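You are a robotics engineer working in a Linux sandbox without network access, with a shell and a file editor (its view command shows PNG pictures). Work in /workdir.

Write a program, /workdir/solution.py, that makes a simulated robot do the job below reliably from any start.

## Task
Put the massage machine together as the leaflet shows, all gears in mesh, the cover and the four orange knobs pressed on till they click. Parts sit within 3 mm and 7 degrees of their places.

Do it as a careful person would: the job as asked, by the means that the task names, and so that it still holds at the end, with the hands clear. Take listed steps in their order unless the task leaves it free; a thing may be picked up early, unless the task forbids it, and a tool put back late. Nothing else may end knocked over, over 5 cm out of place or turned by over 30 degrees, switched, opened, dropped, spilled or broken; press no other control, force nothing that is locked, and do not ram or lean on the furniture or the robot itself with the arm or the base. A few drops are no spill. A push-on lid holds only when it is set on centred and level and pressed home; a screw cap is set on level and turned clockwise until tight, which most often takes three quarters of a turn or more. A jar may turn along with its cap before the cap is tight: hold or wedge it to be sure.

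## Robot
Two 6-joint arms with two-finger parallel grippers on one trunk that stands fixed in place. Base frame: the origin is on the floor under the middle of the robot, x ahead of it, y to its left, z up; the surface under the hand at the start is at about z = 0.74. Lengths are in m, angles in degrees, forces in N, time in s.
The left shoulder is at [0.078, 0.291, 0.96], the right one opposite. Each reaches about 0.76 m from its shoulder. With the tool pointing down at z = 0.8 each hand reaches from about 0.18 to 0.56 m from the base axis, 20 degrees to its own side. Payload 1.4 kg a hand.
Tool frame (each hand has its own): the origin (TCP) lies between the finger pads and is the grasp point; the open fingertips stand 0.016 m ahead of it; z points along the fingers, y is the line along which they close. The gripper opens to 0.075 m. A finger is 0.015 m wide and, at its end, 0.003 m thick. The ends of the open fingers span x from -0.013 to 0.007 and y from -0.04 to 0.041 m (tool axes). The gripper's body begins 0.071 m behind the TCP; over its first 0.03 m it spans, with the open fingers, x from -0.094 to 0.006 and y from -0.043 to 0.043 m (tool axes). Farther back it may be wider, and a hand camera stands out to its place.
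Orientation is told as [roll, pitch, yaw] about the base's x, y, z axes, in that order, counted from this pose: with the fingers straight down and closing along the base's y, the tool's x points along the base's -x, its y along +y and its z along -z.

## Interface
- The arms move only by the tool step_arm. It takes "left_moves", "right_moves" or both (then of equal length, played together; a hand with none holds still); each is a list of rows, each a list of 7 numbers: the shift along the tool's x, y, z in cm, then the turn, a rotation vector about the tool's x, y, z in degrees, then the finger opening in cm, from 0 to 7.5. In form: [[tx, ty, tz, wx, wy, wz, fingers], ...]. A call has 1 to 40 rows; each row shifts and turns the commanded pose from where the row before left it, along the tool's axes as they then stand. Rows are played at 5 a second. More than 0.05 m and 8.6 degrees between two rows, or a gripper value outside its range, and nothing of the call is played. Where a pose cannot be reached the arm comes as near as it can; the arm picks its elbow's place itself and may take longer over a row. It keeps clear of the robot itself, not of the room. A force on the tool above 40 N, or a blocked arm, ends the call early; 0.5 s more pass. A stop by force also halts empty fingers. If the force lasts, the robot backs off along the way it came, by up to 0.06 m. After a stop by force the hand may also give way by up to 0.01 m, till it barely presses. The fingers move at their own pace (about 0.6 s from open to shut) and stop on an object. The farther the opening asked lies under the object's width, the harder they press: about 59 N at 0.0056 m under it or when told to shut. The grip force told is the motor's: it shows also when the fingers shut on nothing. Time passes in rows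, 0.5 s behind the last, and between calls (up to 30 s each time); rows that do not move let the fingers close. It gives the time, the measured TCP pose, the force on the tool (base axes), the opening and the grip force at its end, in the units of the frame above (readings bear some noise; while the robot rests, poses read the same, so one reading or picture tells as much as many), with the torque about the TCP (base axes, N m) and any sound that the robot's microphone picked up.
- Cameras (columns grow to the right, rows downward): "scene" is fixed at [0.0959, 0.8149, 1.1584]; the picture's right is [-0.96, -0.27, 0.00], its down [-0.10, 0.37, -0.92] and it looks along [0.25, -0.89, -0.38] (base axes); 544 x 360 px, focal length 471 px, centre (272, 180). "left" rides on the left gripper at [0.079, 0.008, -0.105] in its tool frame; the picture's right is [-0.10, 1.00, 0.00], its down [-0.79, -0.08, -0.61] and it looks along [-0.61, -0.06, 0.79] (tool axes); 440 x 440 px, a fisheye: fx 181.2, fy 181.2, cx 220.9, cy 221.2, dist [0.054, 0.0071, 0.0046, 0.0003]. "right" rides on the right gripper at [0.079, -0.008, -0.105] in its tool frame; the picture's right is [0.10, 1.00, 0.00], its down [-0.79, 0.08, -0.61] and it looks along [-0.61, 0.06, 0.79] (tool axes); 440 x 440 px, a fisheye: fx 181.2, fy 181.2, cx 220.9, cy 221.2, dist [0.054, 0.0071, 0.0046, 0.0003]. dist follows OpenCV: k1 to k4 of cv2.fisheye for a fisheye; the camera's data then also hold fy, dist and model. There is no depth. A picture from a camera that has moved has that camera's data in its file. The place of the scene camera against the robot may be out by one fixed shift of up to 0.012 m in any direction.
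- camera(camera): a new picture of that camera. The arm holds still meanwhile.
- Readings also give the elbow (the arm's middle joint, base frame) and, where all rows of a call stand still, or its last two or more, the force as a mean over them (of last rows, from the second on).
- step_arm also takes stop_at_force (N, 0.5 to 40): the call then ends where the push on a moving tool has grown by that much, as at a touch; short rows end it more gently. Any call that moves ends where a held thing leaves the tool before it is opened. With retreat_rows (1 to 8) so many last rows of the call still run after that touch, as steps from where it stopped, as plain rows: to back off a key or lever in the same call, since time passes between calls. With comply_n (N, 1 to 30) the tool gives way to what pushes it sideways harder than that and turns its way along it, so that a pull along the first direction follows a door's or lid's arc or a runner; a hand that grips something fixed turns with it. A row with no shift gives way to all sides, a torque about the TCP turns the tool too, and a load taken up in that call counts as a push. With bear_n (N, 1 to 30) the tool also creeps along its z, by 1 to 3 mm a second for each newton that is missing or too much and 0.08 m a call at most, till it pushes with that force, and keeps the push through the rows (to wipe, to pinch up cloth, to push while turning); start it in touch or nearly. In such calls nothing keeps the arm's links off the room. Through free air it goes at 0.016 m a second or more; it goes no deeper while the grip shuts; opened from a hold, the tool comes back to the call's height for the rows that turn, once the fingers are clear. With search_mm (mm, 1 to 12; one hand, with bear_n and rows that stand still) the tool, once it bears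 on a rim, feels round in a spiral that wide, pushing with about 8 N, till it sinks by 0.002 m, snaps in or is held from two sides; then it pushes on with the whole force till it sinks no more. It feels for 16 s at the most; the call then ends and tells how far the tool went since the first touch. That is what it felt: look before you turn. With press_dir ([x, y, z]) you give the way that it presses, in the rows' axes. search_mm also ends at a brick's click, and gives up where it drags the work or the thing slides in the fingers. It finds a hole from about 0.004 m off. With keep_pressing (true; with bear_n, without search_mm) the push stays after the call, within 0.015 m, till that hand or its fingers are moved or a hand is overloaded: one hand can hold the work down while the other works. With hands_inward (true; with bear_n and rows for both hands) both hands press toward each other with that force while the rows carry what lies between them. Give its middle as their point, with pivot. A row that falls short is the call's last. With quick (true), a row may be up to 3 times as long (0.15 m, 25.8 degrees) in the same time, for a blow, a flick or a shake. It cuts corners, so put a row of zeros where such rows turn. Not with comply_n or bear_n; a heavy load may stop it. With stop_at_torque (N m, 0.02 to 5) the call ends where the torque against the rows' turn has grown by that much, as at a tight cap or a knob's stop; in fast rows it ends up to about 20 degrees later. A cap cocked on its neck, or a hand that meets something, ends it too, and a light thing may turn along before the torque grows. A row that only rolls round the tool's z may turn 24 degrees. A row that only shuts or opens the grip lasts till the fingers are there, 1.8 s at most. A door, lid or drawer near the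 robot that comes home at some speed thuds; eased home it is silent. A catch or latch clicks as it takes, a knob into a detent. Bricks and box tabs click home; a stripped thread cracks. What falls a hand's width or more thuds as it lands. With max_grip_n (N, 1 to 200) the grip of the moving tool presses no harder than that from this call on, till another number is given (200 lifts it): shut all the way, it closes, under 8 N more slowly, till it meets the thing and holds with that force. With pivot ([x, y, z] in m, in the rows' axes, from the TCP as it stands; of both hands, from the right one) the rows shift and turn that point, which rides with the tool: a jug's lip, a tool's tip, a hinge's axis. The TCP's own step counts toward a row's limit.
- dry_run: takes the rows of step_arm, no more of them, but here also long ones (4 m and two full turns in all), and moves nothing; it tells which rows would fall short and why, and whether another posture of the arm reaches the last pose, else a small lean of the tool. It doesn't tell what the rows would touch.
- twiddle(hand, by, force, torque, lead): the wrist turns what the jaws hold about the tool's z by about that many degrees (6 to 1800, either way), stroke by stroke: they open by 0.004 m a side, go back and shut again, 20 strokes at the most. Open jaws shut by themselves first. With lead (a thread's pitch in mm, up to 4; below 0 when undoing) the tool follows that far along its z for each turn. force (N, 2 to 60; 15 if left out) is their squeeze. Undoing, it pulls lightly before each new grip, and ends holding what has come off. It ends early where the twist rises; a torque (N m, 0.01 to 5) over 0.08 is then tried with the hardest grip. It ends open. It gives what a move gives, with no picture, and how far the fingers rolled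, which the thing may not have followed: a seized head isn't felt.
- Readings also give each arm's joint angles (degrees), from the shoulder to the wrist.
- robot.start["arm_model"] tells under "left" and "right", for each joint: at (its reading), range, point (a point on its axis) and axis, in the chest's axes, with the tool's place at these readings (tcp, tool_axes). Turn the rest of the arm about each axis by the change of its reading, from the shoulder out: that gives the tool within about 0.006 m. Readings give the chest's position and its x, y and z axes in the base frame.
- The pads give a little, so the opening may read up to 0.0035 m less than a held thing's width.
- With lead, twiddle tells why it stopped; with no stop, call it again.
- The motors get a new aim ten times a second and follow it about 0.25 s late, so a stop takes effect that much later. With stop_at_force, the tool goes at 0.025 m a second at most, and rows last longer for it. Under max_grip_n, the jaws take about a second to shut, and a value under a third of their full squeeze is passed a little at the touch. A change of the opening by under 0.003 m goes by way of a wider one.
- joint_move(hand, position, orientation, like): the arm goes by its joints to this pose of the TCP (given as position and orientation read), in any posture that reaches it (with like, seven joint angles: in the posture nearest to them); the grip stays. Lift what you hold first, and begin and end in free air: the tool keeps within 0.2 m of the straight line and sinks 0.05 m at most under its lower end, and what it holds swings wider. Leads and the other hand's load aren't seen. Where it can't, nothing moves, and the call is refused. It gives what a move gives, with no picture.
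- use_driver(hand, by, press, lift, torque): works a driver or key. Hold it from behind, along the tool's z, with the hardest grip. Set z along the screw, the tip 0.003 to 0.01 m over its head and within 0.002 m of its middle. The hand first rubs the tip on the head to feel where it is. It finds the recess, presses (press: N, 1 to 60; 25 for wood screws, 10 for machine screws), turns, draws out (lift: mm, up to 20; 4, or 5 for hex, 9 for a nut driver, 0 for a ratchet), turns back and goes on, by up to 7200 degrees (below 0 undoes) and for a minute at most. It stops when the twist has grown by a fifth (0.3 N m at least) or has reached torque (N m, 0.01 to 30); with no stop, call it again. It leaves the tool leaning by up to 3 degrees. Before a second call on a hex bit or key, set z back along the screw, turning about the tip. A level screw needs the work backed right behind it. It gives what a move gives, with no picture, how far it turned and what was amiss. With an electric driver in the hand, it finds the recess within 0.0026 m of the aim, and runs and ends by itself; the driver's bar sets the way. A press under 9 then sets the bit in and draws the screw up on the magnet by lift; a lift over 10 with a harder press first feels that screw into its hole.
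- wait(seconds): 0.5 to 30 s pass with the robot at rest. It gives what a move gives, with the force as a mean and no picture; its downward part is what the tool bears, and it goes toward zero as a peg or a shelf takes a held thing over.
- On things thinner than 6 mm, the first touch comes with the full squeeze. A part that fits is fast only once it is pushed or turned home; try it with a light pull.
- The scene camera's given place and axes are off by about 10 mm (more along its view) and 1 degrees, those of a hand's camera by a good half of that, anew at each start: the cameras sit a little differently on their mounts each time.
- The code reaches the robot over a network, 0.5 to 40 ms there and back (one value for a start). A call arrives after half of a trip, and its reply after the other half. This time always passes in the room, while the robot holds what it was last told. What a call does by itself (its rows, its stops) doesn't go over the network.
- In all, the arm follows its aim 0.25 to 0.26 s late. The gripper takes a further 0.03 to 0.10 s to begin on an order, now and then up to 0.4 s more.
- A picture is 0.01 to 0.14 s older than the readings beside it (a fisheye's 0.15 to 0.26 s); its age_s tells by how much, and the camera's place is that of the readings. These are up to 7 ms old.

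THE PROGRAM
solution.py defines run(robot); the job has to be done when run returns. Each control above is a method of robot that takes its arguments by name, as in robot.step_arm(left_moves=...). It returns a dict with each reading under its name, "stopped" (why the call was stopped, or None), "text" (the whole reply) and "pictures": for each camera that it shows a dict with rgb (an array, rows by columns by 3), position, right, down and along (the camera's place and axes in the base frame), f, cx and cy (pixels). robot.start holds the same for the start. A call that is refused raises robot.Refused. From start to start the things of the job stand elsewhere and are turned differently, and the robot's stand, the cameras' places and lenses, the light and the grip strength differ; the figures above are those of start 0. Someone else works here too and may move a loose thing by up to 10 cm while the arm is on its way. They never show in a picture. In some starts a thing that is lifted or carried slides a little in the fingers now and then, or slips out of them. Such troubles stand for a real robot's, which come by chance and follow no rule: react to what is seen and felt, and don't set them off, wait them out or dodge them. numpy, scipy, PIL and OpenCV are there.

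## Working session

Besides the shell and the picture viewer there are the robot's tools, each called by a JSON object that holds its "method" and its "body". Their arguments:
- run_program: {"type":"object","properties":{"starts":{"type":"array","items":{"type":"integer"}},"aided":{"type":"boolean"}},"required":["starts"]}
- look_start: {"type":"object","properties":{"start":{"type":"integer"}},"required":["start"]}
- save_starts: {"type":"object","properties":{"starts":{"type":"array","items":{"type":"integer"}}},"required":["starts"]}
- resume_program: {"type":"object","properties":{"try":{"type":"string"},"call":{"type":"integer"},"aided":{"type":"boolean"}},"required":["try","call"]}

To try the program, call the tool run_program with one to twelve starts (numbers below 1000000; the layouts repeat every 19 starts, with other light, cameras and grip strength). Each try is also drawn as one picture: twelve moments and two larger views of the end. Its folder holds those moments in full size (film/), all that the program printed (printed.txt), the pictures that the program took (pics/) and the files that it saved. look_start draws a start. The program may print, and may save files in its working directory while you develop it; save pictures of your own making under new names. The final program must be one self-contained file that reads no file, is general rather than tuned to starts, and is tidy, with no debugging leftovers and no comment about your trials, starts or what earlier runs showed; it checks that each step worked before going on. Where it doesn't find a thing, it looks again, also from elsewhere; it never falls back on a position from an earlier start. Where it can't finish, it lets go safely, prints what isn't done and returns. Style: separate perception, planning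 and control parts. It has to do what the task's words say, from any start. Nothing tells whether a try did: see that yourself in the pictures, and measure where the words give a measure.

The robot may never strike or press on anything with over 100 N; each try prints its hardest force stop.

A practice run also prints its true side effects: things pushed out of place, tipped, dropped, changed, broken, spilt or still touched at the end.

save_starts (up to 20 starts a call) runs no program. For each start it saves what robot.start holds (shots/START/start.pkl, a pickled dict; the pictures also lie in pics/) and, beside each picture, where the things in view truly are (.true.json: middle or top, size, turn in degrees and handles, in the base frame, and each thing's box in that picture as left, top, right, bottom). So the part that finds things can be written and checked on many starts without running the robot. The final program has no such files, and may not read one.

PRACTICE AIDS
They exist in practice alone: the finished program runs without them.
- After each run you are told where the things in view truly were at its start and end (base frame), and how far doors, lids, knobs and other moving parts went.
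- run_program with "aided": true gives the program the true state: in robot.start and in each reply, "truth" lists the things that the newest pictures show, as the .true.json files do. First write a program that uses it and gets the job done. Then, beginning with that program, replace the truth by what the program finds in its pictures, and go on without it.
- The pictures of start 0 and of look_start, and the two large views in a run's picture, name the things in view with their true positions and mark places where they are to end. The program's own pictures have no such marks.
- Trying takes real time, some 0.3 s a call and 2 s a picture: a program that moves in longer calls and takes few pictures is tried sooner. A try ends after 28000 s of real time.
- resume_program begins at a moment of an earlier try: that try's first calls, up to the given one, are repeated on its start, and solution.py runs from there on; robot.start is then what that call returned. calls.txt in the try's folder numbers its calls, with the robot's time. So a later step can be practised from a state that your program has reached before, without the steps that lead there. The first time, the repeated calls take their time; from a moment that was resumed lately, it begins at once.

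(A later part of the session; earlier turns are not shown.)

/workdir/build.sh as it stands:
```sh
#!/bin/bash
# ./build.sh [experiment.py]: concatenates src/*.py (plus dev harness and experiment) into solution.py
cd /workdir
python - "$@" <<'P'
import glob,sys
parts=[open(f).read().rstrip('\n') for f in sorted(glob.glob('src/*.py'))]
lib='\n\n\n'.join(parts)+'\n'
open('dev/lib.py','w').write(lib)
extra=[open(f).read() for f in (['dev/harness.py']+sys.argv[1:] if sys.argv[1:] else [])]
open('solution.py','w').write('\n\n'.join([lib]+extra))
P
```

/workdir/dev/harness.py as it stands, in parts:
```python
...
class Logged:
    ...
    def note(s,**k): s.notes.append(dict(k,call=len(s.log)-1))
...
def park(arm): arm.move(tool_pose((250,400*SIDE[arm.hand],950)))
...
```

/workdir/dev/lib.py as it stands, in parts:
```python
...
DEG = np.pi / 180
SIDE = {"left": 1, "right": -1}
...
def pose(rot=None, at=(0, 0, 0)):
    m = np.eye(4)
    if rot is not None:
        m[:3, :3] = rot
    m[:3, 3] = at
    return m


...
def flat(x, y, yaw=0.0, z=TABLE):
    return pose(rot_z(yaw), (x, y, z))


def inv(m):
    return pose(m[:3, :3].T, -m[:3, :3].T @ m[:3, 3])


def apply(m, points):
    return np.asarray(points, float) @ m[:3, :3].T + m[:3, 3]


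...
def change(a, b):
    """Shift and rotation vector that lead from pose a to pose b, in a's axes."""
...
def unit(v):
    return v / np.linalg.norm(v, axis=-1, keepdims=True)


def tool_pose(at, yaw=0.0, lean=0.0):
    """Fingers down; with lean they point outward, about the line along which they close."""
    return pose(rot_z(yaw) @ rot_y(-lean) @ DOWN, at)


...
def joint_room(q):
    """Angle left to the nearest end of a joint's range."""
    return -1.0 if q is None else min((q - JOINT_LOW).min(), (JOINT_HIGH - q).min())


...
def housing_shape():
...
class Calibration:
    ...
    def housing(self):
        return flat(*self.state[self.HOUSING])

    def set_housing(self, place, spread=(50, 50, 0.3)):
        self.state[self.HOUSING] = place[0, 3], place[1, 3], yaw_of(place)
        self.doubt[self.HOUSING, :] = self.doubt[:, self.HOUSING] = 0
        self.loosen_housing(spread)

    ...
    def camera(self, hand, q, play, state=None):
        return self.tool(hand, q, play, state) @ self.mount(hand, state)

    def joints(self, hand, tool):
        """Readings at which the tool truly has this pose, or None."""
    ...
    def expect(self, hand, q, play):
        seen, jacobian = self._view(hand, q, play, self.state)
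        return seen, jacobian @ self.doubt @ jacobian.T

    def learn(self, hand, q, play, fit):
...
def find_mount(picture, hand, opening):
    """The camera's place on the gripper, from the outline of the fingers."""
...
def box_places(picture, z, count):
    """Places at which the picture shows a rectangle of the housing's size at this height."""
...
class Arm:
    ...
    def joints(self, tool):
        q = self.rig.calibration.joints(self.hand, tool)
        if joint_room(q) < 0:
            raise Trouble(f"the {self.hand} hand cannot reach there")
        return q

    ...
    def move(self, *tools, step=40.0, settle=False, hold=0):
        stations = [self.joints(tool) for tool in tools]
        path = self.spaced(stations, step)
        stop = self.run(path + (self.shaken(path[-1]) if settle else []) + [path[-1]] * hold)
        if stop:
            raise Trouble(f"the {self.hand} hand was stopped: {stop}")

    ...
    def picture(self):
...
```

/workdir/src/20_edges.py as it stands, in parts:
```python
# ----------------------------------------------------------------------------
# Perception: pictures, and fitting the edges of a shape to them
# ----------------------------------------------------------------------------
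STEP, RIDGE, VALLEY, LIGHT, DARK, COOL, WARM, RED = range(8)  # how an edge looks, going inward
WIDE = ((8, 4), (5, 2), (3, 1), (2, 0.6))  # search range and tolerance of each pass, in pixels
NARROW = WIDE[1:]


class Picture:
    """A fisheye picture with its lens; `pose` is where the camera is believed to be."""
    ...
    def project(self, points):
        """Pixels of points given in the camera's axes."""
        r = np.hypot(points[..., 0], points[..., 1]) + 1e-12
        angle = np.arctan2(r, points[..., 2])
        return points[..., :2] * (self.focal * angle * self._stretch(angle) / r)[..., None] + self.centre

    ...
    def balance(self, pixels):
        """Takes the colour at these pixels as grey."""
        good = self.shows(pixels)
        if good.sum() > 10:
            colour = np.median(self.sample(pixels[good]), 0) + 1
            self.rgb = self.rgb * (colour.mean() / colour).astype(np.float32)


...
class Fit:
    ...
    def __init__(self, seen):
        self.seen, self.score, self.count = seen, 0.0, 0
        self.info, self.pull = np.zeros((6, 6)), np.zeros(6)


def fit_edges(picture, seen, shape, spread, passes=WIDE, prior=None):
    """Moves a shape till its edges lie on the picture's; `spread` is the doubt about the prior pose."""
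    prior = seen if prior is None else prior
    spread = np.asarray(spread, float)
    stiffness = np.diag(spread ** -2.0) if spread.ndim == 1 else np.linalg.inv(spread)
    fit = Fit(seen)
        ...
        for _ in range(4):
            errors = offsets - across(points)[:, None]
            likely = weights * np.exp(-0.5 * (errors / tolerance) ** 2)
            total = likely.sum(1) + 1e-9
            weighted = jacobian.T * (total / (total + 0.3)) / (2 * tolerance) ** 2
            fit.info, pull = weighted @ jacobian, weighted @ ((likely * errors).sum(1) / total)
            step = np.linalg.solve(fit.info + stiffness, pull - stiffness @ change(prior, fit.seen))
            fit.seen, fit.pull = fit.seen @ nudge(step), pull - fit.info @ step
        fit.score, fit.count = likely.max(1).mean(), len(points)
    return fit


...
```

View /workdir/tmp/a.png

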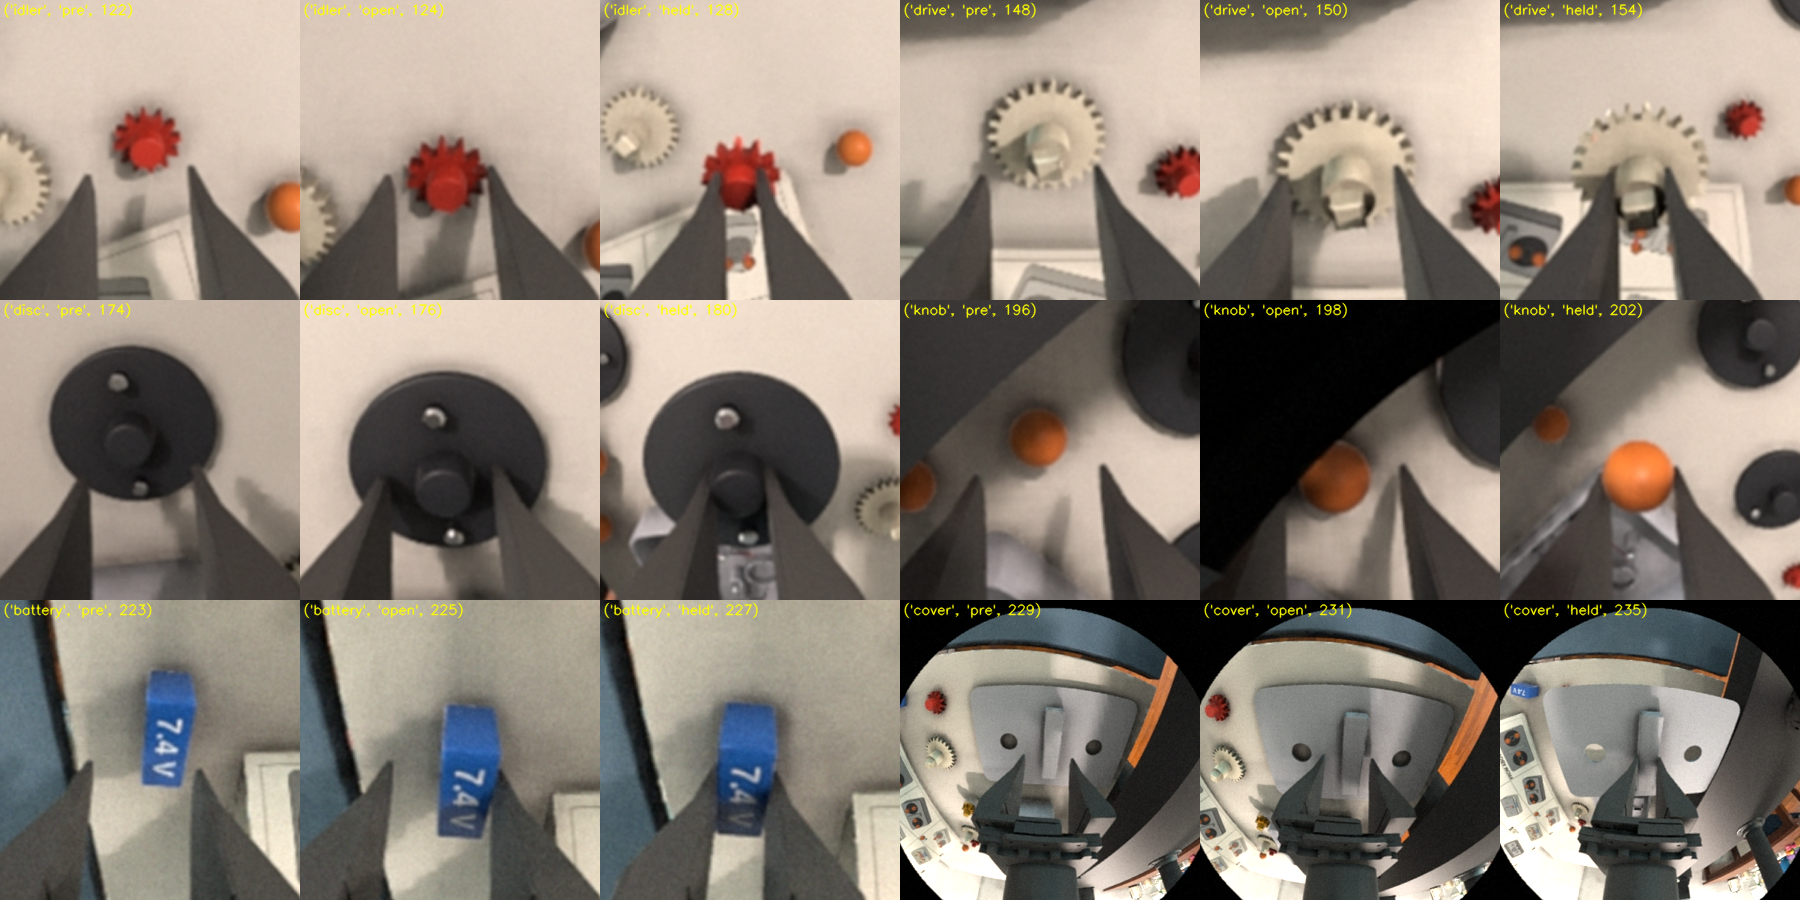

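```bash
cd /workdir && python - <<'E'
s=open('src/20_edges.py').read()
s=s.replace('''        self.info, self.pull = np.zeros((6, 6)), np.zeros(6)
''','''        self.info, self.pull = np.zeros((6, 6)), np.zeros(6)
        self.kinds, self.found = np.zeros(0, int), np.zeros(0)

    def share(self, *kinds, least=30):
        """The score of some kinds of edge alone; it is low where few of them are in view."""
        found = self.found[np.isin(self.kinds, kinds)] if kinds else self.found
        return found.sum() / max(len(found), least)
''')
s=s.replace('''        fit.score, fit.count = likely.max(1).mean(), len(points)
''','''        fit.kinds, fit.found = kinds, likely.max(1)
        fit.score, fit.count = fit.found.mean(), len(points)
''')
s=s.replace("NARROW = WIDE[1:]\n","NARROW = WIDE[1:]\nWIDEST = ((12, 6),) + WIDE\n")
open('src/20_edges.py','w').write(s)
E
cat > dev/x2.py <<'E'
def wide(arm,p):
    cal=arm.rig.calibration
    F=[fit_edges(p,inv(p.pose)@flat(x,y,a+k),housing_shape(),[30,30,30,.1,.1,.1],WIDEST) for x,y,a in box_places(p,790,10) for k in (0,np.pi)]
    if not F: return None
    f=max(F,key=lambda f:f.share(least=200)+f.share(RIDGE,VALLEY));print('wide',arm.hand,round(f.score,2),f.count,round(f.share(RIDGE,VALLEY),2))
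    return f if f.share(least=200)>.5 and f.share(RIDGE,VALLEY)>.35 else None
def look(arm,tag='housing'):
    cal=arm.rig.calibration;p=arm.picture();f=None
    if arm.rig.known:
        seen,cov=cal.expect(arm.hand,arm.q,arm.play)
        p.balance(p.project(apply(seen,[(x,y,5) for x in range(-80,81,8) for y in range(-50,51,8)])))
        f=fit_edges(p,seen,housing_shape(),cov*4,WIDEST)
        print(arm.hand,'housing',round(f.score,2),f.count,round(f.share(RIDGE,VALLEY),2),change(seen,f.seen)*[1,1,1,57.3,57.3,57.3])
        if f.share(least=150)<.55: f=None
    if f is None and tag=='housing': f=wide(arm,p)
    if f is not None:
        if not arm.rig.known: cal.set_housing(p.pose@f.seen);arm.rig.known=True
        cal.learn(arm.hand,arm.q,arm.play,f)
    p.pose=cal.camera(arm.hand,arm.q,arm.play)
    arm.rig.robot.note(kind=tag,hand=arm.hand,q=arm.q,play=arm.play,fit=f and f.__dict__,pose=p.pose,tool=arm.tool,opening=arm.opening)
    return p,f
def near(arm,at,yaw,lean):
    s=SIDE[arm.hand];sh=np.array([60,300*s]);at=np.array(at,float)
    for _ in range(40):
        d=at[:2]-sh;M=tool_pose(at,np.arctan2(d[1],d[0])+s*yaw*DEG,lean*DEG)
        if joint_room(arm.rig.calibration.joints(arm.hand,M))>.1: return M
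        at[:2]-=10*unit(d)
def survey(rig):
    cal=rig.calibration;rig.known=False
    for h in SIDE:
        cal.mounts[h],sc=find_mount(Picture(rig.robot.start['pictures'][h]),h,75)
    for h in SIDE: look(rig.arms[h])
    park(rig.arms['right'])
    for h in SIDE:
        arm=rig.arms[h];s=SIDE[h]
        for dx,dy,z,yaw,lean in ((40,50,930,20,0),(-20,170,890,-25,0),(60,330,900,-20,15),(130,170,890,15,25),(110,0,880,35,20),(10,-40,860,-30,5)):
            H=cal.housing[:3,3] if rig.known else (400,0,0)
            arm.move(near(arm,(H[0]+dx,H[1]+s*dy,z),yaw,lean),hold=1);look(arm)
        park(arm)
    rig.robot.note(kind='cal',cal=dict(cal.__dict__))
def experiment(rig):
    survey(rig)
E
./build.sh dev/x2.py
```

```text
(no output)
```

{"method": "run_program", "body": {"starts": [0,1,2,3,4,5,6,7,8,9]}}

```text
start 0: the program ran to its end; ended at 39 s after 29 calls; force stops 0; side effects: none; picture: runs/010_start0/film.png
truly, at the start (base frame, m): machine housing middle [0.361, 0.04, 0.765], turned -90.0 degrees; gear motor middle [0.522, -0.121, 0.76], turned 42.0 degrees; battery pack middle [0.498, -0.191, 0.757], turned 132.0 degrees; idler gear middle [0.561, 0.234, 0.75], turned -72.0 degrees; drive gear middle [0.439, 0.347, 0.761], turned -103.0 degrees; kneading disc middle [0.424, 0.213, 0.751], turned -93.0 degrees; idler gear middle [0.688, -0.163, 0.75], turned -63.0 degrees; drive gear middle [0.517, 0.023, 0.761], turned -70.0 degrees; kneading disc middle [0.294, 0.31, 0.751], turned 76.0 degrees; massage knob middle [0.233, 0.223, 0.753], turned 96.0 degrees; massage knob middle [0.247, 0.153, 0.753], turned 87.0 degrees; massage knob middle [0.216, -0.078, 0.753], turned 108.0 degrees; massage knob middle [0.428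, -0.14, 0.753], turned 3.0 degrees; machine cover middle [0.303, -0.236, 0.752], turned 100.0 degrees; machine leaflet middle [0.71, 0.09, 0.873], turned -92.0 degrees
truly, at the end (base frame, m): machine housing middle [0.361, 0.04, 0.765], turned -90.0 degrees; gear motor middle [0.522, -0.121, 0.76], turned 42.0 degrees; battery pack middle [0.498, -0.191, 0.757], turned 132.0 degrees; idler gear middle [0.561, 0.234, 0.75], turned -72.0 degrees; drive gear middle [0.439, 0.347, 0.761], turned -103.0 degrees; kneading disc middle [0.424, 0.213, 0.751], turned -93.0 degrees; idler gear middle [0.688, -0.163, 0.75], turned -63.0 degrees; drive gear middle [0.517, 0.023, 0.761], turned -70.0 degrees; kneading disc middle [0.294, 0.31, 0.751], turned 76.0 degrees; massage knob middle [0.233, 0.223, 0.753], turned 96.0 degrees; massage knob middle [0.247, 0.153, 0.753], turned 87.0 degrees; massage knob middle [0.216, -0.078, 0.753], turned 108.0 degrees; massage knob middle [0.428, -0.14, 0.753], turned 3.0 degrees; machine cover middle [0.303, -0.236, 0.752], turned 100.0 degrees; green plug middle [0.459, -0.624, 0.748], turned 1.0 degrees
wide left 0.82 357 0.91
right housing 0.75 372 0.92 [-22.09  -4.27   7.75   1.67   2.37   3.6 ]
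left housing 0.81 404 0.91 [ 0.28 -1.98  1.52 -0.17 -0.54 -0.13]
left housing 0.81 250 0.9 [-1.53 -0.26 -0.03  0.21  0.36  0.35]
left housing 0.77 288 0.86 [ 0.13  2.14 -1.18  0.43  0.64 -0.02]
left housing 0.76 112 0.52 [ 0.12  1.86  0.38  0.1  -0.09  0.25]
left housing 0.71 208 0.86 [-1.75  0.71  2.31 -0.23 -0.29 -0.16]
left housing 0.78 371 0.94 [ 2.07 -0.96  0.73  0.15 -0.11 -0.28]
right housing 0.73 389 0.93 [-0.22  1.13 -3.47  0.07  0.33  0.08]
right housing 0.74 206 0.8 [-0.74  1.26  0.46  0.47  0.43 -0.25]
right housing 0.75 397 0.88 [ 7.44 -1.89 -8.27  0.56 -1.29 -0.22]
right housing 0.73 179 0.92 [-0.41  2.87 -0.22  0.3   0.06  0.19]
right housing 0.71 211 0.84 [-0.77  1.13  2.71  0.25 -0.33 -0.26]
right housing 0.77 382 0.91 [-1.83 -2.92  0.39 -0.6   0.01 -0.  ]

start 1: the program ran to its end; ended at 39 s after 29 calls; force stops 0; side effects: none; picture: runs/010_start1/film.png
truly, at the start (base frame, m): machine housing middle [0.455, 0.02, 0.765], turned -90.0 degrees; gear motor middle [0.435, 0.348, 0.76], turned -136.0 degrees; battery pack middle [0.603, -0.156, 0.757], turned -115.0 degrees; idler gear middle [0.575, 0.36, 0.75], turned -84.0 degrees; drive gear middle [0.588, 0.143, 0.761], turned -94.0 degrees; kneading disc middle [0.519, 0.254, 0.751], turned -87.0 degrees; idler gear middle [0.654, -0.265, 0.75], turned -45.0 degrees; drive gear middle [0.587, -0.024, 0.761], turned -91.0 degrees; kneading disc middle [0.405, 0.221, 0.751], turned -99.0 degrees; massage knob middle [0.324, 0.098, 0.753], turned -166.0 degrees; massage knob middle [0.581, 0.073, 0.753], turned 4.0 degrees; massage knob middle [0.309, 0.043, 0.753], turned 154.0 degrees; massage knob middle [0.331, -0.05, 0.753], turned 100.0 degrees; machine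 cover middle [0.432, -0.221, 0.752], turned 166.0 degrees
truly, at the end (base frame, m): machine housing middle [0.455, 0.02, 0.765], turned -90.0 degrees; gear motor middle [0.435, 0.348, 0.76], turned -136.0 degrees; battery pack middle [0.603, -0.156, 0.757], turned -115.0 degrees; idler gear middle [0.575, 0.36, 0.75], turned -84.0 degrees; drive gear middle [0.588, 0.143, 0.761], turned -94.0 degrees; kneading disc middle [0.519, 0.254, 0.751], turned -87.0 degrees; idler gear middle [0.654, -0.265, 0.75], turned -45.0 degrees; drive gear middle [0.587, -0.024, 0.761], turned -91.0 degrees; kneading disc middle [0.405, 0.221, 0.751], turned -99.0 degrees; massage knob middle [0.324, 0.098, 0.753], turned -166.0 degrees; massage knob middle [0.581, 0.073, 0.753], turned 4.0 degrees; massage knob middle [0.309, 0.043, 0.753], turned 154.0 degrees; massage knob middle [0.331, -0.05, 0.753], turned 100.0 degrees; machine cover middle [0.432, -0.221, 0.752], turned 166.0 degrees
wide left 0.7 312 0.72
right housing 0.72 255 0.71 [  6.18  -4.28 -15.12  -2.21   0.17  -1.16]
left housing 0.78 322 0.95 [ 3.95 -6.28  3.98 -0.26 -0.31  0.19]
left housing 0.73 273 0.87 [-1.28 -0.29  1.98  0.08 -0.15  0.17]
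left housing 0.7 320 0.86 [ 0.54  0.3  -5.53 -0.46  0.24  0.52]
left housing 0.64 110 0.48 [ 1.01  3.62  0.08  0.52 -0.06  0.18]
wide left 0.27 351 0.18
left housing 0.65 270 0.89 [ 1.46  3.38  2.42  0.28 -0.33  0.25]
left housing 0.72 380 0.96 [ 4.8  -0.68  2.11  0.01 -0.68 -0.3 ]
right housing 0.79 337 0.94 [-7.12 -3.81 14.47 -1.05 -0.52  0.3 ]
right housing 0.73 200 0.85 [-0.53  3.83  0.58  0.29  0.81 -0.13]
right housing 0.64 388 0.79 [-4.05  2.93 -2.4   0.28 -0.4  -0.27]
right housing 0.65 109 0.28 [ 1.79  0.82 -1.91  0.11 -0.12  0.07]
wide right 0.37 292 0.11
right housing 0.72 349 0.94 [ 2.95 -0.65 -0.48 -0.26 -0.46  0.06]
right housing 0.78 352 0.95 [-1.97 -3.45 -0.49 -0.28  0.53  0.29]

start 2: the program ran to its end; ended at 38 s after 29 calls; force stops 0; side effects: none; picture: runs/010_start2/film.png
truly, at the start (base frame, m): machine housing middle [0.464, -0.048, 0.765], turned -90.0 degrees; gear motor middle [0.588, 0.016, 0.76], turned -130.0 degrees; battery pack middle [0.586, -0.286, 0.757], turned -75.0 degrees; idler gear middle [0.473, 0.248, 0.75], turned 174.0 degrees; drive gear middle [0.604, 0.203, 0.761], turned -63.0 degrees; kneading disc middle [0.488, 0.125, 0.751], turned -90.0 degrees; idler gear middle [0.656, -0.302, 0.75], turned -56.0 degrees; drive gear middle [0.638, -0.111, 0.761], turned 67.0 degrees; kneading disc middle [0.364, 0.248, 0.751], turned 99.0 degrees; massage knob middle [0.328, 0.031, 0.753], turned -59.0 degrees; massage knob middle [0.331, -0.086, 0.753], turned -91.0 degrees; massage knob middle [0.428, -0.243, 0.753], turned -54.0 degrees; massage knob middle [0.413, 0.113, 0.753], turned -169.0 degrees; machine cover middle [0.423, -0.374, 0.752], turned 5.0 degrees
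truly, at the end (base frame, m): machine housing middle [0.464, -0.048, 0.765], turned -90.0 degrees; gear motor middle [0.588, 0.016, 0.76], turned -130.0 degrees; battery pack middle [0.586, -0.286, 0.757], turned -75.0 degrees; idler gear middle [0.473, 0.248, 0.75], turned 174.0 degrees; drive gear middle [0.604, 0.203, 0.761], turned -63.0 degrees; kneading disc middle [0.488, 0.125, 0.751], turned -90.0 degrees; idler gear middle [0.656, -0.302, 0.75], turned -56.0 degrees; drive gear middle [0.638, -0.111, 0.761], turned 67.0 degrees; kneading disc middle [0.364, 0.248, 0.751], turned 99.0 degrees; massage knob middle [0.328, 0.031, 0.753], turned -59.0 degrees; massage knob middle [0.331, -0.086, 0.753], turned -91.0 degrees; massage knob middle [0.428, -0.243, 0.753], turned -54.0 degrees; massage knob middle [0.413, 0.113, 0.753], turned -169.0 degrees; machine cover middle [0.423, -0.374, 0.752], turned 5.0 degrees
wide left 0.76 328 0.83
right housing 0.65 326 0.74 [-11.07   5.76   5.79   2.23   1.69   0.07]
left housing 0.73 329 0.86 [-1.57 -2.5   8.18 -0.6  -0.07 -0.07]
left housing 0.73 261 0.74 [-1.72  0.76 -1.68 -0.03 -0.21  0.3 ]
left housing 0.63 397 0.79 [-3.38 -2.56 -4.66 -0.08  0.82  0.34]
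left housing 0.64 159 0.89 [ 0.15  3.71 -1.76  0.49  0.01  0.32]
left housing 0.67 361 0.93 [-0.82 -0.48  1.52 -0.32 -0.27  0.2 ]
left housing 0.71 303 0.88 [ 1.49 -1.09  1.14  0.23 -0.2  -0.27]
right housing 0.69 355 0.91 [-1.56 -1.79 -1.74 -0.48 -0.78  0.03]
right housing 0.72 224 0.87 [-0.47  1.34 -0.26  0.63  0.37  0.02]
right housing 0.69 283 0.78 [ 0.13  0.1  -3.78  0.01 -0.33 -0.07]
right housing 0.43 74 0.0 [ 0.26  6.27  0.23  0.74 -0.09 -0.21]
wide right 0.22 355 0.29
right housing 0.61 248 0.91 [ 0.33  2.98  2.59 -0.02 -0.56 -0.31]
right housing 0.68 375 0.94 [-2.86 -3.06  0.51 -0.1   0.4   0.09]

start 3: the program ran to its end; ended at 39 s after 29 calls; force stops 0; side effects: none; picture: runs/010_start3/film.png
truly, at the start (base frame, m): machine housing middle [0.312, 0.049, 0.765], turned -88.0 degrees; gear motor middle [0.435, 0.051, 0.76], turned -83.0 degrees; battery pack middle [0.544, -0.244, 0.757], turned -5.0 degrees; idler gear middle [0.474, 0.216, 0.75], turned -73.0 degrees; drive gear middle [0.463, 0.127, 0.761], turned -75.0 degrees; kneading disc middle [0.352, 0.252, 0.751], turned -90.0 degrees; idler gear middle [0.445, -0.233, 0.75], turned -77.0 degrees; drive gear middle [0.458, -0.144, 0.761], turned -114.0 degrees; kneading disc middle [0.225, 0.304, 0.751], turned -17.0 degrees; massage knob middle [0.537, 0.279, 0.753], turned -67.0 degrees; massage knob middle [0.179, 0.14, 0.753], turned 106.0 degrees; massage knob middle [0.206, 0.213, 0.753], turned 65.0 degrees; massage knob middle [0.188, -0.021, 0.753], turned 20.0 degrees; machine cover middle [0.267, -0.185, 0.752], turned 4.0 degrees; machine leaflet middle [0.642, 0.023, 0.873], turned -84.0 degrees
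truly, at the end (base frame, m): machine housing middle [0.312, 0.049, 0.765], turned -88.0 degrees; gear motor middle [0.435, 0.051, 0.76], turned -83.0 degrees; battery pack middle [0.544, -0.244, 0.757], turned -5.0 degrees; idler gear middle [0.474, 0.216, 0.75], turned -73.0 degrees; drive gear middle [0.463, 0.127, 0.761], turned -75.0 degrees; kneading disc middle [0.352, 0.252, 0.751], turned -90.0 degrees; idler gear middle [0.445, -0.233, 0.75], turned -77.0 degrees; drive gear middle [0.458, -0.144, 0.761], turned -114.0 degrees; kneading disc middle [0.225, 0.304, 0.751], turned -17.0 degrees; massage knob middle [0.537, 0.279, 0.753], turned -67.0 degrees; massage knob middle [0.179, 0.14, 0.753], turned 106.0 degrees; massage knob middle [0.206, 0.213, 0.753], turned 65.0 degrees; massage knob middle [0.188, -0.021, 0.753], turned 20.0 degrees; machine cover middle [0.267, -0.185, 0.752], turned 4.0 degrees; green plug middle [0.409, -0.624, 0.748], turned 1.0 degrees; black plug middle [0.493, -0.626, 0.748], turned 1.0 degrees
wide left 0.68 359 0.8
right housing 0.77 360 0.86 [15.34 -3.97 -7.67 -3.   -1.85 -0.32]
left housing 0.73 404 0.96 [ 4.51 -1.38 -2.36  1.02 -1.06 -0.07]
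left housing 0.72 262 0.83 [-4.01 -4.37  3.42  0.54 -0.28  0.14]
left housing 0.62 229 0.71 [ 9.32  2.69  2.41  0.11 -0.32 -0.02]
left housing 0.62 107 0.42 [-0.92  0.5   1.18 -0.04 -0.03  0.  ]
wide left 0.17 351 0.21
left housing 0.66 205 0.94 [-1.   -0.36  1.84  0.09  0.21  0.04]
left housing 0.75 316 0.97 [ 0.64 -1.5   0.55 -0.03  0.48 -0.12]
right housing 0.74 380 0.94 [ 0.3  -1.14  1.29 -0.03  0.41  0.01]
right housing 0.66 184 0.81 [-5.23  2.05 -0.76  0.61  0.63 -0.02]
right housing 0.63 397 0.71 [-5.87  1.61 -4.44  0.78 -0.43 -0.31]
right housing 0.74 195 0.83 [ 2.65  1.42 -1.73  0.17 -0.21  0.24]
right housing 0.65 217 0.91 [ 1.1  -0.64  1.04  0.18 -0.08 -0.06]
right housing 0.75 385 0.96 [ 0.02 -3.87  0.13 -0.24  0.26  0.4 ]

start 4: the program ran to its end; ended at 38 s after 29 calls; force stops 0; side effects: none; picture: runs/010_start4/film.png
truly, at the start (base frame, m): machine housing middle [0.409, 0.04, 0.765], turned -89.0 degrees; gear motor middle [0.568, -0.154, 0.76], turned 102.0 degrees; battery pack middle [0.632, -0.214, 0.757], turned -175.0 degrees; idler gear middle [0.41, 0.362, 0.75], turned 154.0 degrees; drive gear middle [0.535, 0.332, 0.761], turned -59.0 degrees; kneading disc middle [0.445, 0.218, 0.751], turned -90.0 degrees; idler gear middle [0.549, -0.1, 0.75], turned -175.0 degrees; drive gear middle [0.55, 0.007, 0.761], turned 110.0 degrees; kneading disc middle [0.33, 0.215, 0.751], turned -87.0 degrees; massage knob middle [0.55, 0.146, 0.753], turned -13.0 degrees; massage knob middle [0.274, 0.11, 0.753], turned 75.0 degrees; massage knob middle [0.282, 0.036, 0.753], turned 95.0 degrees; massage knob middle [0.284, -0.049, 0.753], turned 77.0 degrees; machine cover middle [0.384, -0.227, 0.752], turned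 83.0 degrees; machine leaflet middle [0.72, 0.049, 0.873], turned -93.0 degrees
truly, at the end (base frame, m): machine housing middle [0.409, 0.04, 0.765], turned -89.0 degrees; gear motor middle [0.568, -0.154, 0.76], turned 102.0 degrees; battery pack middle [0.632, -0.214, 0.757], turned -175.0 degrees; idler gear middle [0.41, 0.362, 0.75], turned 154.0 degrees; drive gear middle [0.535, 0.332, 0.761], turned -59.0 degrees; kneading disc middle [0.445, 0.218, 0.751], turned -90.0 degrees; idler gear middle [0.549, -0.1, 0.75], turned -175.0 degrees; drive gear middle [0.55, 0.007, 0.761], turned 110.0 degrees; kneading disc middle [0.33, 0.215, 0.751], turned -87.0 degrees; massage knob middle [0.55, 0.146, 0.753], turned -13.0 degrees; massage knob middle [0.274, 0.11, 0.753], turned 75.0 degrees; massage knob middle [0.282, 0.036, 0.753], turned 95.0 degrees; massage knob middle [0.284, -0.049, 0.753], turned 77.0 degrees; machine cover middle [0.384, -0.227, 0.752], turned 83.0 degrees; green plug middle [0.509, -0.624, 0.748], turned 1.0 degrees
wide left 0.67 365 0.77
right housing 0.73 337 0.75 [  3.4  -20.58  -3.2   -2.1    0.39  -3.03]
left housing 0.71 359 0.95 [ 3.15 -5.14  4.08 -0.03 -0.17 -0.13]
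left housing 0.75 239 0.91 [ 0.08  0.71 -1.1  -0.12  0.12  0.03]
left housing 0.61 336 0.8 [-3.07  2.36 -2.66  0.69  0.6   0.22]
left housing 0.5 131 0.68 [-1.71  0.95 -0.65 -0.13  0.14  0.42]
wide left 0.26 337 0.2
left housing 0.68 222 0.94 [-2.38  3.    3.44 -0.25  0.09  0.33]
left housing 0.68 381 0.96 [ 0.69 -2.63  2.28 -0.03  0.05 -0.21]
right housing 0.74 347 0.9 [-0.29 -2.8   0.97 -0.86 -0.36  0.13]
right housing 0.71 210 0.83 [ 0.55  2.48 -1.08  0.78  0.57 -0.12]
right housing 0.71 397 0.76 [-1.32  2.64 -4.29  0.85 -0.27 -0.27]
right housing 0.68 140 0.92 [ 1.19 -0.19 -1.87  0.08  0.18  0.27]
right housing 0.66 264 0.9 [ 0.43 -0.28  1.55 -0.04 -0.07 -0.13]
right housing 0.74 359 0.95 [-0.17 -4.54 -1.85 -0.64  0.11  0.5 ]

start 5: the program ran to its end; ended at 39 s after 29 calls; force stops 0; side effects: none; picture: runs/010_start5/film.png
truly, at the start (base frame, m): machine housing middle [0.345, 0.038, 0.765], turned -89.0 degrees; gear motor middle [0.556, 0.249, 0.76], turned 15.0 degrees; battery pack middle [0.552, -0.145, 0.757], turned -63.0 degrees; idler gear middle [0.492, 0.287, 0.75], turned -76.0 degrees; drive gear middle [0.49, 0.115, 0.761], turned -37.0 degrees; kneading disc middle [0.395, 0.309, 0.751], turned 100.0 degrees; idler gear middle [0.511, -0.235, 0.75], turned -158.0 degrees; drive gear middle [0.457, -0.121, 0.761], turned 1.0 degrees; kneading disc middle [0.264, 0.22, 0.751], turned -90.0 degrees; massage knob middle [0.22, 0.142, 0.753], turned 160.0 degrees; massage knob middle [0.262, 0.302, 0.753], turned -34.0 degrees; massage knob middle [0.231, 0.079, 0.753], turned -49.0 degrees; massage knob middle [0.382, 0.213, 0.753], turned -113.0 degrees; machine cover middle [0.35, -0.289, 0.752], turned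 -2.0 degrees
truly, at the end (base frame, m): machine housing middle [0.345, 0.038, 0.765], turned -89.0 degrees; gear motor middle [0.556, 0.249, 0.76], turned 15.0 degrees; battery pack middle [0.552, -0.145, 0.757], turned -63.0 degrees; idler gear middle [0.492, 0.287, 0.75], turned -76.0 degrees; drive gear middle [0.49, 0.115, 0.761], turned -37.0 degrees; kneading disc middle [0.395, 0.309, 0.751], turned 100.0 degrees; idler gear middle [0.511, -0.235, 0.75], turned -158.0 degrees; drive gear middle [0.457, -0.121, 0.761], turned 1.0 degrees; kneading disc middle [0.264, 0.22, 0.751], turned -90.0 degrees; massage knob middle [0.22, 0.142, 0.753], turned 160.0 degrees; massage knob middle [0.262, 0.302, 0.753], turned -34.0 degrees; massage knob middle [0.231, 0.079, 0.753], turned -49.0 degrees; massage knob middle [0.382, 0.213, 0.753], turned -113.0 degrees; machine cover middle [0.35, -0.289, 0.752], turned -2.0 degrees; green plug middle [0.459, -0.624, 0.748], turned 1.0 degrees
wide left 0.71 371 0.81
right housing 0.76 350 0.89 [ 0.64 -6.   -2.75  1.61 -1.25 -0.11]
left housing 0.72 404 0.96 [ 4.92 -6.27  3.14  0.57 -0.78  0.07]
left housing 0.75 262 0.83 [ 0.72  0.35  1.27  0.23 -0.25  0.16]
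left housing 0.67 291 0.82 [-2.23  0.62 -4.12  0.23  0.58  0.21]
left housing 0.65 117 0.56 [-0.85  2.63 -0.44  0.34  0.04  0.07]
wide left 0.35 221 0.2
left housing 0.68 208 0.92 [-0.9   3.18  1.1   0.75  0.43  0.38]
left housing 0.72 351 0.95 [ 1.13 -1.09  0.76 -0.17  0.04 -0.17]
right housing 0.78 385 0.97 [ 0.4  -1.04  0.61  0.17  0.12  0.11]
right housing 0.69 193 0.83 [-1.34 -0.23 -0.32  0.63  0.12 -0.06]
right housing 0.72 397 0.81 [-5.73  1.73 -1.01  0.08 -0.13 -0.46]
right housing 0.87 166 0.96 [ 2.91  1.74 -1.4   0.29 -0.12  0.23]
right housing 0.76 202 0.92 [ 0.56 -0.24  1.3   0.19  0.03 -0.09]
right housing 0.79 366 0.96 [-2.66 -3.27  0.24 -0.09  0.75  0.17]

start 6: the program ran to its end; ended at 39 s after 29 calls; force stops 0; side effects: none; picture: runs/010_start6/film.png
truly, at the start (base frame, m): machine housing middle [0.461, -0.01, 0.765], turned -90.0 degrees; gear motor middle [0.584, 0.042, 0.76], turned -81.0 degrees; battery pack middle [0.647, -0.002, 0.757], turned -110.0 degrees; idler gear middle [0.548, 0.138, 0.75], turned 16.0 degrees; drive gear middle [0.631, 0.133, 0.761], turned -99.0 degrees; kneading disc middle [0.53, 0.233, 0.751], turned 8.0 degrees; idler gear middle [0.607, -0.247, 0.75], turned -40.0 degrees; drive gear middle [0.6, -0.08, 0.761], turned -90.0 degrees; kneading disc middle [0.378, 0.179, 0.751], turned -93.0 degrees; massage knob middle [0.393, 0.257, 0.753], turned -176.0 degrees; massage knob middle [0.345, 0.018, 0.753], turned -24.0 degrees; massage knob middle [0.637, -0.186, 0.753], turned -41.0 degrees; massage knob middle [0.324, -0.108, 0.753], turned -160.0 degrees; machine cover middle [0.434, -0.29, 0.752], turned -20.0 degrees
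truly, at the end (base frame, m): machine housing middle [0.461, -0.01, 0.765], turned -90.0 degrees; gear motor middle [0.584, 0.042, 0.76], turned -81.0 degrees; battery pack middle [0.647, -0.002, 0.757], turned -110.0 degrees; idler gear middle [0.548, 0.138, 0.75], turned 16.0 degrees; drive gear middle [0.631, 0.133, 0.761], turned -99.0 degrees; kneading disc middle [0.53, 0.233, 0.751], turned 8.0 degrees; idler gear middle [0.607, -0.247, 0.75], turned -40.0 degrees; drive gear middle [0.6, -0.08, 0.761], turned -90.0 degrees; kneading disc middle [0.378, 0.179, 0.751], turned -93.0 degrees; massage knob middle [0.393, 0.257, 0.753], turned -176.0 degrees; massage knob middle [0.345, 0.018, 0.753], turned -24.0 degrees; massage knob middle [0.637, -0.186, 0.753], turned -41.0 degrees; massage knob middle [0.324, -0.108, 0.753], turned -160.0 degrees; machine cover middle [0.434, -0.29, 0.752], turned -20.0 degrees
wide left 0.69 327 0.7
right housing 0.64 308 0.5 [-6.52 10.35 -2.67  1.65  0.93  2.37]
left housing 0.76 342 0.87 [ 0.26 -4.59  3.29 -0.66  0.14  0.04]
left housing 0.68 219 0.77 [-0.3   0.03  1.59  0.61 -0.74  0.35]
left housing 0.62 396 0.65 [-1.99 -1.61 -3.43 -0.01  0.66  0.55]
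left housing 0.69 148 0.89 [-0.63  2.36 -0.21  0.32 -0.05  0.22]
left housing 0.71 378 0.92 [-0.47  1.01  2.73  0.03 -0.69 -0.13]
left housing 0.74 354 0.92 [ 1.27 -4.07 -0.26 -0.38 -0.24 -0.34]
right housing 0.76 321 0.91 [-5.54 -5.88  4.61 -0.85 -1.74 -0.31]
right housing 0.74 274 0.89 [ 0.74  4.08  1.59  1.04  0.23 -0.2 ]
right housing 0.66 304 0.8 [-1.73 -0.48 -3.4  -0.23 -0.36 -0.03]
right housing 0.56 77 0.0 [0.2  0.79 0.03 0.12 0.02 0.14]
wide right 0.23 294 0.26
right housing 0.64 259 0.85 [ 0.5   0.14  2.22 -0.3  -0.62 -0.17]
right housing 0.76 368 0.9 [-2.45 -1.74  0.47 -0.22  0.24  0.16]

start 7: the program ran to its end; ended at 38 s after 29 calls; force stops 0; side effects: none; picture: runs/010_start7/film.png
truly, at the start (base frame, m): machine housing middle [0.453, -0.203, 0.765], turned -88.0 degrees; gear motor middle [0.631, 0.106, 0.76], turned 128.0 degrees; battery pack middle [0.611, -0.067, 0.757], turned 3.0 degrees; idler gear middle [0.492, 0.171, 0.75], turned -112.0 degrees; drive gear middle [0.614, 0.015, 0.761], turned 0.0 degrees; kneading disc middle [0.488, 0.025, 0.751], turned -90.0 degrees; idler gear middle [0.595, -0.143, 0.75], turned 126.0 degrees; drive gear middle [0.719, -0.43, 0.761], turned -105.0 degrees; kneading disc middle [0.372, 0.089, 0.751], turned -68.0 degrees; massage knob middle [0.313, -0.175, 0.753], turned 87.0 degrees; massage knob middle [0.398, -0.015, 0.753], turned 37.0 degrees; massage knob middle [0.33, -0.002, 0.753], turned 56.0 degrees; massage knob middle [0.32, -0.119, 0.753], turned -129.0 degrees; machine cover middle [0.474, -0.443, 0.752], turned 171.0 degrees
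truly, at the end (base frame, m): machine housing middle [0.453, -0.203, 0.765], turned -88.0 degrees; gear motor middle [0.631, 0.106, 0.76], turned 128.0 degrees; battery pack middle [0.611, -0.067, 0.757], turned 3.0 degrees; idler gear middle [0.492, 0.171, 0.75], turned -112.0 degrees; drive gear middle [0.614, 0.015, 0.761], turned 0.0 degrees; kneading disc middle [0.488, 0.025, 0.751], turned -90.0 degrees; idler gear middle [0.595, -0.143, 0.75], turned 126.0 degrees; drive gear middle [0.719, -0.43, 0.761], turned -105.0 degrees; kneading disc middle [0.372, 0.089, 0.751], turned -68.0 degrees; massage knob middle [0.313, -0.175, 0.753], turned 87.0 degrees; massage knob middle [0.398, -0.015, 0.753], turned 37.0 degrees; massage knob middle [0.33, -0.002, 0.753], turned 56.0 degrees; massage knob middle [0.32, -0.119, 0.753], turned -129.0 degrees; machine cover middle [0.474, -0.443, 0.752], turned 171.0 degrees
wide left 0.67 363 0.67
right housing 0.72 348 0.7 [-17.29 -25.32  -1.4    0.61   1.26  -1.36]
left housing 0.65 232 0.65 [-8.42 -8.14 16.2   0.26 -0.92  0.22]
left housing 0.75 235 0.81 [ 0.08 -1.03 -1.94 -0.06 -0.03  0.03]
left housing 0.6 373 0.68 [-0.43  1.35  1.08 -0.03 -0.12  0.11]
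left housing 0.63 335 0.87 [-2.3   2.62  0.87  0.3   0.23  0.21]
left housing 0.71 379 0.89 [-1.8   0.06  1.35 -0.17 -0.05  0.03]
left housing 0.68 284 0.91 [ 1.51 -3.19  0.46 -0.08 -0.05 -0.42]
right housing 0.77 404 0.98 [ 1.62 -2.36  0.67 -0.44  0.08  0.09]
right housing 0.8 343 0.93 [ 1.48  2.24  0.61  0.62  0.23 -0.14]
right housing 0.64 96 0.35 [-0.29  0.56  0.33  0.18 -0.04 -0.03]
wide right 0.32 311 0.35
right housing 0.72 54 0.0 [ 1.73  2.39 -0.68  0.41 -0.66 -0.1 ]
wide right 0.23 360 0.26
right housing 0.68 211 0.89 [ 1.64  0.14  1.27 -0.17 -0.17 -0.11]
right housing 0.79 372 0.96 [-3.18 -2.5   0.46 -0.02  0.51  0.17]

start 8: the program ran to its end; ended at 38 s after 29 calls; force stops 0; side effects: none; picture: runs/010_start8/film.png
truly, at the start (base frame, m): machine housing middle [0.311, -0.06, 0.765], turned -90.0 degrees; gear motor middle [0.472, -0.017, 0.76], turned -95.0 degrees; battery pack middle [0.503, -0.251, 0.757], turned 111.0 degrees; idler gear middle [0.443, 0.209, 0.75], turned -81.0 degrees; drive gear middle [0.458, 0.115, 0.761], turned -32.0 degrees; kneading disc middle [0.338, 0.125, 0.751], turned -90.0 degrees; idler gear middle [0.506, -0.322, 0.75], turned 123.0 degrees; drive gear middle [0.466, -0.174, 0.761], turned -91.0 degrees; kneading disc middle [0.227, 0.135, 0.751], turned -102.0 degrees; massage knob middle [0.238, 0.24, 0.753], turned -2.0 degrees; massage knob middle [0.19, -0.021, 0.753], turned 100.0 degrees; massage knob middle [0.281, -0.206, 0.753], turned -147.0 degrees; massage knob middle [0.21, -0.328, 0.753], turned 80.0 degrees; machine cover middle [0.348, -0.371, 0.752], turned 73.0 degrees; green plug middle [0.409, -0.724, 0.748], turned 1.0 degrees; machine leaflet middle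 [0.639, 0.045, 0.873], turned -95.0 degrees
truly, at the end (base frame, m): machine housing middle [0.311, -0.06, 0.765], turned -90.0 degrees; gear motor middle [0.472, -0.017, 0.76], turned -95.0 degrees; battery pack middle [0.503, -0.251, 0.757], turned 111.0 degrees; idler gear middle [0.443, 0.209, 0.75], turned -81.0 degrees; drive gear middle [0.458, 0.115, 0.761], turned -32.0 degrees; kneading disc middle [0.338, 0.125, 0.751], turned -90.0 degrees; idler gear middle [0.506, -0.322, 0.75], turned 123.0 degrees; drive gear middle [0.466, -0.174, 0.761], turned -91.0 degrees; kneading disc middle [0.227, 0.135, 0.751], turned -102.0 degrees; massage knob middle [0.238, 0.24, 0.753], turned -2.0 degrees; massage knob middle [0.19, -0.021, 0.753], turned 100.0 degrees; massage knob middle [0.281, -0.206, 0.753], turned -147.0 degrees; massage knob middle [0.21, -0.328, 0.753], turned 80.0 degrees; machine cover middle [0.348, -0.371, 0.752], turned 73.0 degrees; green plug middle [0.409, -0.724, 0.748], turned 1.0 degrees
wide left 0.77 359 0.87
right housing 0.24 376 0.18 [30.31 21.05  3.5   4.12 -4.75  2.92]
wide right 0.67 387 0.57
left housing 0.77 348 0.96 [ 4.26 -0.16  2.89  0.37 -0.06  0.22]
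left housing 0.75 181 0.79 [ 5.46 -2.06 -1.68 -0.01  0.64 -0.17]
left housing 0.71 397 0.79 [ 3.58  2.29 -0.79  0.26  0.44  0.38]
left housing 0.59 190 0.88 [ 2.07  2.37 -1.15  0.31  0.14  0.1 ]
left housing 0.66 211 0.93 [-1.2  -1.11  1.04  0.41 -0.13 -0.32]
left housing 0.7 370 0.93 [ 0.29 -3.97  0.4   0.08  0.01 -0.28]
right housing 0.27 404 0.25 [ -6.25 -15.66  -0.78  -3.     2.53  -0.17]
wide right 0.67 404 0.96
right housing 0.75 238 0.79 [-0.49  1.79  3.23  0.09  0.41  0.03]
right housing 0.66 250 0.85 [1.53 1.67 2.27 0.2  0.36 0.53]
right housing 0.66 103 0.28 [-0.29 -0.1   0.86 -0.11  0.04 -0.1 ]
wide right 0.25 348 0.27
right housing 0.66 221 0.9 [-1.66  0.55  1.79  0.24 -0.09 -0.17]
right housing 0.67 378 0.94 [-2.39 -2.48  0.11 -0.07 -0.06  0.08]

start 9: the program ran to its end; ended at 38 s after 29 calls; force stops 0; side effects: none; picture: runs/010_start9/film.png
truly, at the start (base frame, m): machine housing middle [0.508, -0.111, 0.765], turned -88.0 degrees; gear motor middle [0.363, 0.058, 0.76], turned 20.0 degrees; battery pack middle [0.694, -0.258, 0.757], turned 179.0 degrees; idler gear middle [0.446, 0.069, 0.75], turned 137.0 degrees; drive gear middle [0.653, 0.149, 0.761], turned -177.0 degrees; kneading disc middle [0.657, 0.01, 0.751], turned -82.0 degrees; idler gear middle [0.708, -0.386, 0.75], turned 59.0 degrees; drive gear middle [0.662, -0.116, 0.761], turned -20.0 degrees; kneading disc middle [0.418, 0.21, 0.751], turned 115.0 degrees; massage knob middle [0.368, -0.076, 0.753], turned 85.0 degrees; massage knob middle [0.573, 0.176, 0.753], turned -153.0 degrees; massage knob middle [0.377, -0.14, 0.753], turned 106.0 degrees; massage knob middle [0.381, -0.205, 0.753], turned 81.0 degrees; machine cover middle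 [0.511, -0.377, 0.752], turned -14.0 degrees
truly, at the end (base frame, m): machine housing middle [0.508, -0.111, 0.765], turned -88.0 degrees; gear motor middle [0.363, 0.058, 0.76], turned 20.0 degrees; battery pack middle [0.694, -0.258, 0.757], turned 179.0 degrees; idler gear middle [0.446, 0.069, 0.75], turned 137.0 degrees; drive gear middle [0.653, 0.149, 0.761], turned -177.0 degrees; kneading disc middle [0.657, 0.01, 0.751], turned -82.0 degrees; idler gear middle [0.708, -0.386, 0.75], turned 59.0 degrees; drive gear middle [0.662, -0.116, 0.761], turned -20.0 degrees; kneading disc middle [0.418, 0.21, 0.751], turned 115.0 degrees; massage knob middle [0.368, -0.076, 0.753], turned 85.0 degrees; massage knob middle [0.573, 0.176, 0.753], turned -153.0 degrees; massage knob middle [0.377, -0.14, 0.753], turned 106.0 degrees; massage knob middle [0.381, -0.205, 0.753], turned 81.0 degrees; machine cover middle [0.511, -0.377, 0.752], turned -14.0 degrees
wide left 0.52 356 0.33
wide right 0.52 237 0.38
left housing 0.66 282 0.69 [  5.52 -16.62  -8.66  -2.32  -0.6   -1.45]
left housing 0.55 226 0.49 [-3.17 -0.27  3.95 -0.36  0.2   0.22]
left housing 0.56 397 0.6 [ 0.28 -0.55 -1.09 -0.48  0.31  0.64]
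left housing 0.65 295 0.83 [ 0.64  6.59  0.02  0.81 -0.07  0.11]
left housing 0.72 370 0.89 [-0.9  -3.81  0.28 -0.31 -0.17 -0.12]
left housing 0.67 315 0.83 [ 2.04 -3.83 -0.16 -0.13 -0.17 -0.34]
right housing 0.68 376 0.88 [ 0.67 -2.85  5.28 -0.7   0.09  0.19]
right housing 0.71 257 0.82 [ 1.56 -0.55  0.29  0.08 -0.01  0.06]
right housing 0.68 269 0.8 [-3.2   0.87 -1.55  0.08  0.3  -0.  ]
right housing 0.62 79 0.0 [ 0.58  0.75  0.24  0.15 -0.19 -0.17]
wide right 0.17 298 0.15
right housing 0.67 294 0.94 [ 0.46  1.8   0.53  0.63  0.05 -0.12]
right housing 0.67 379 0.97 [-2.42 -4.81 -1.32 -0.3   0.42  0.26]
```

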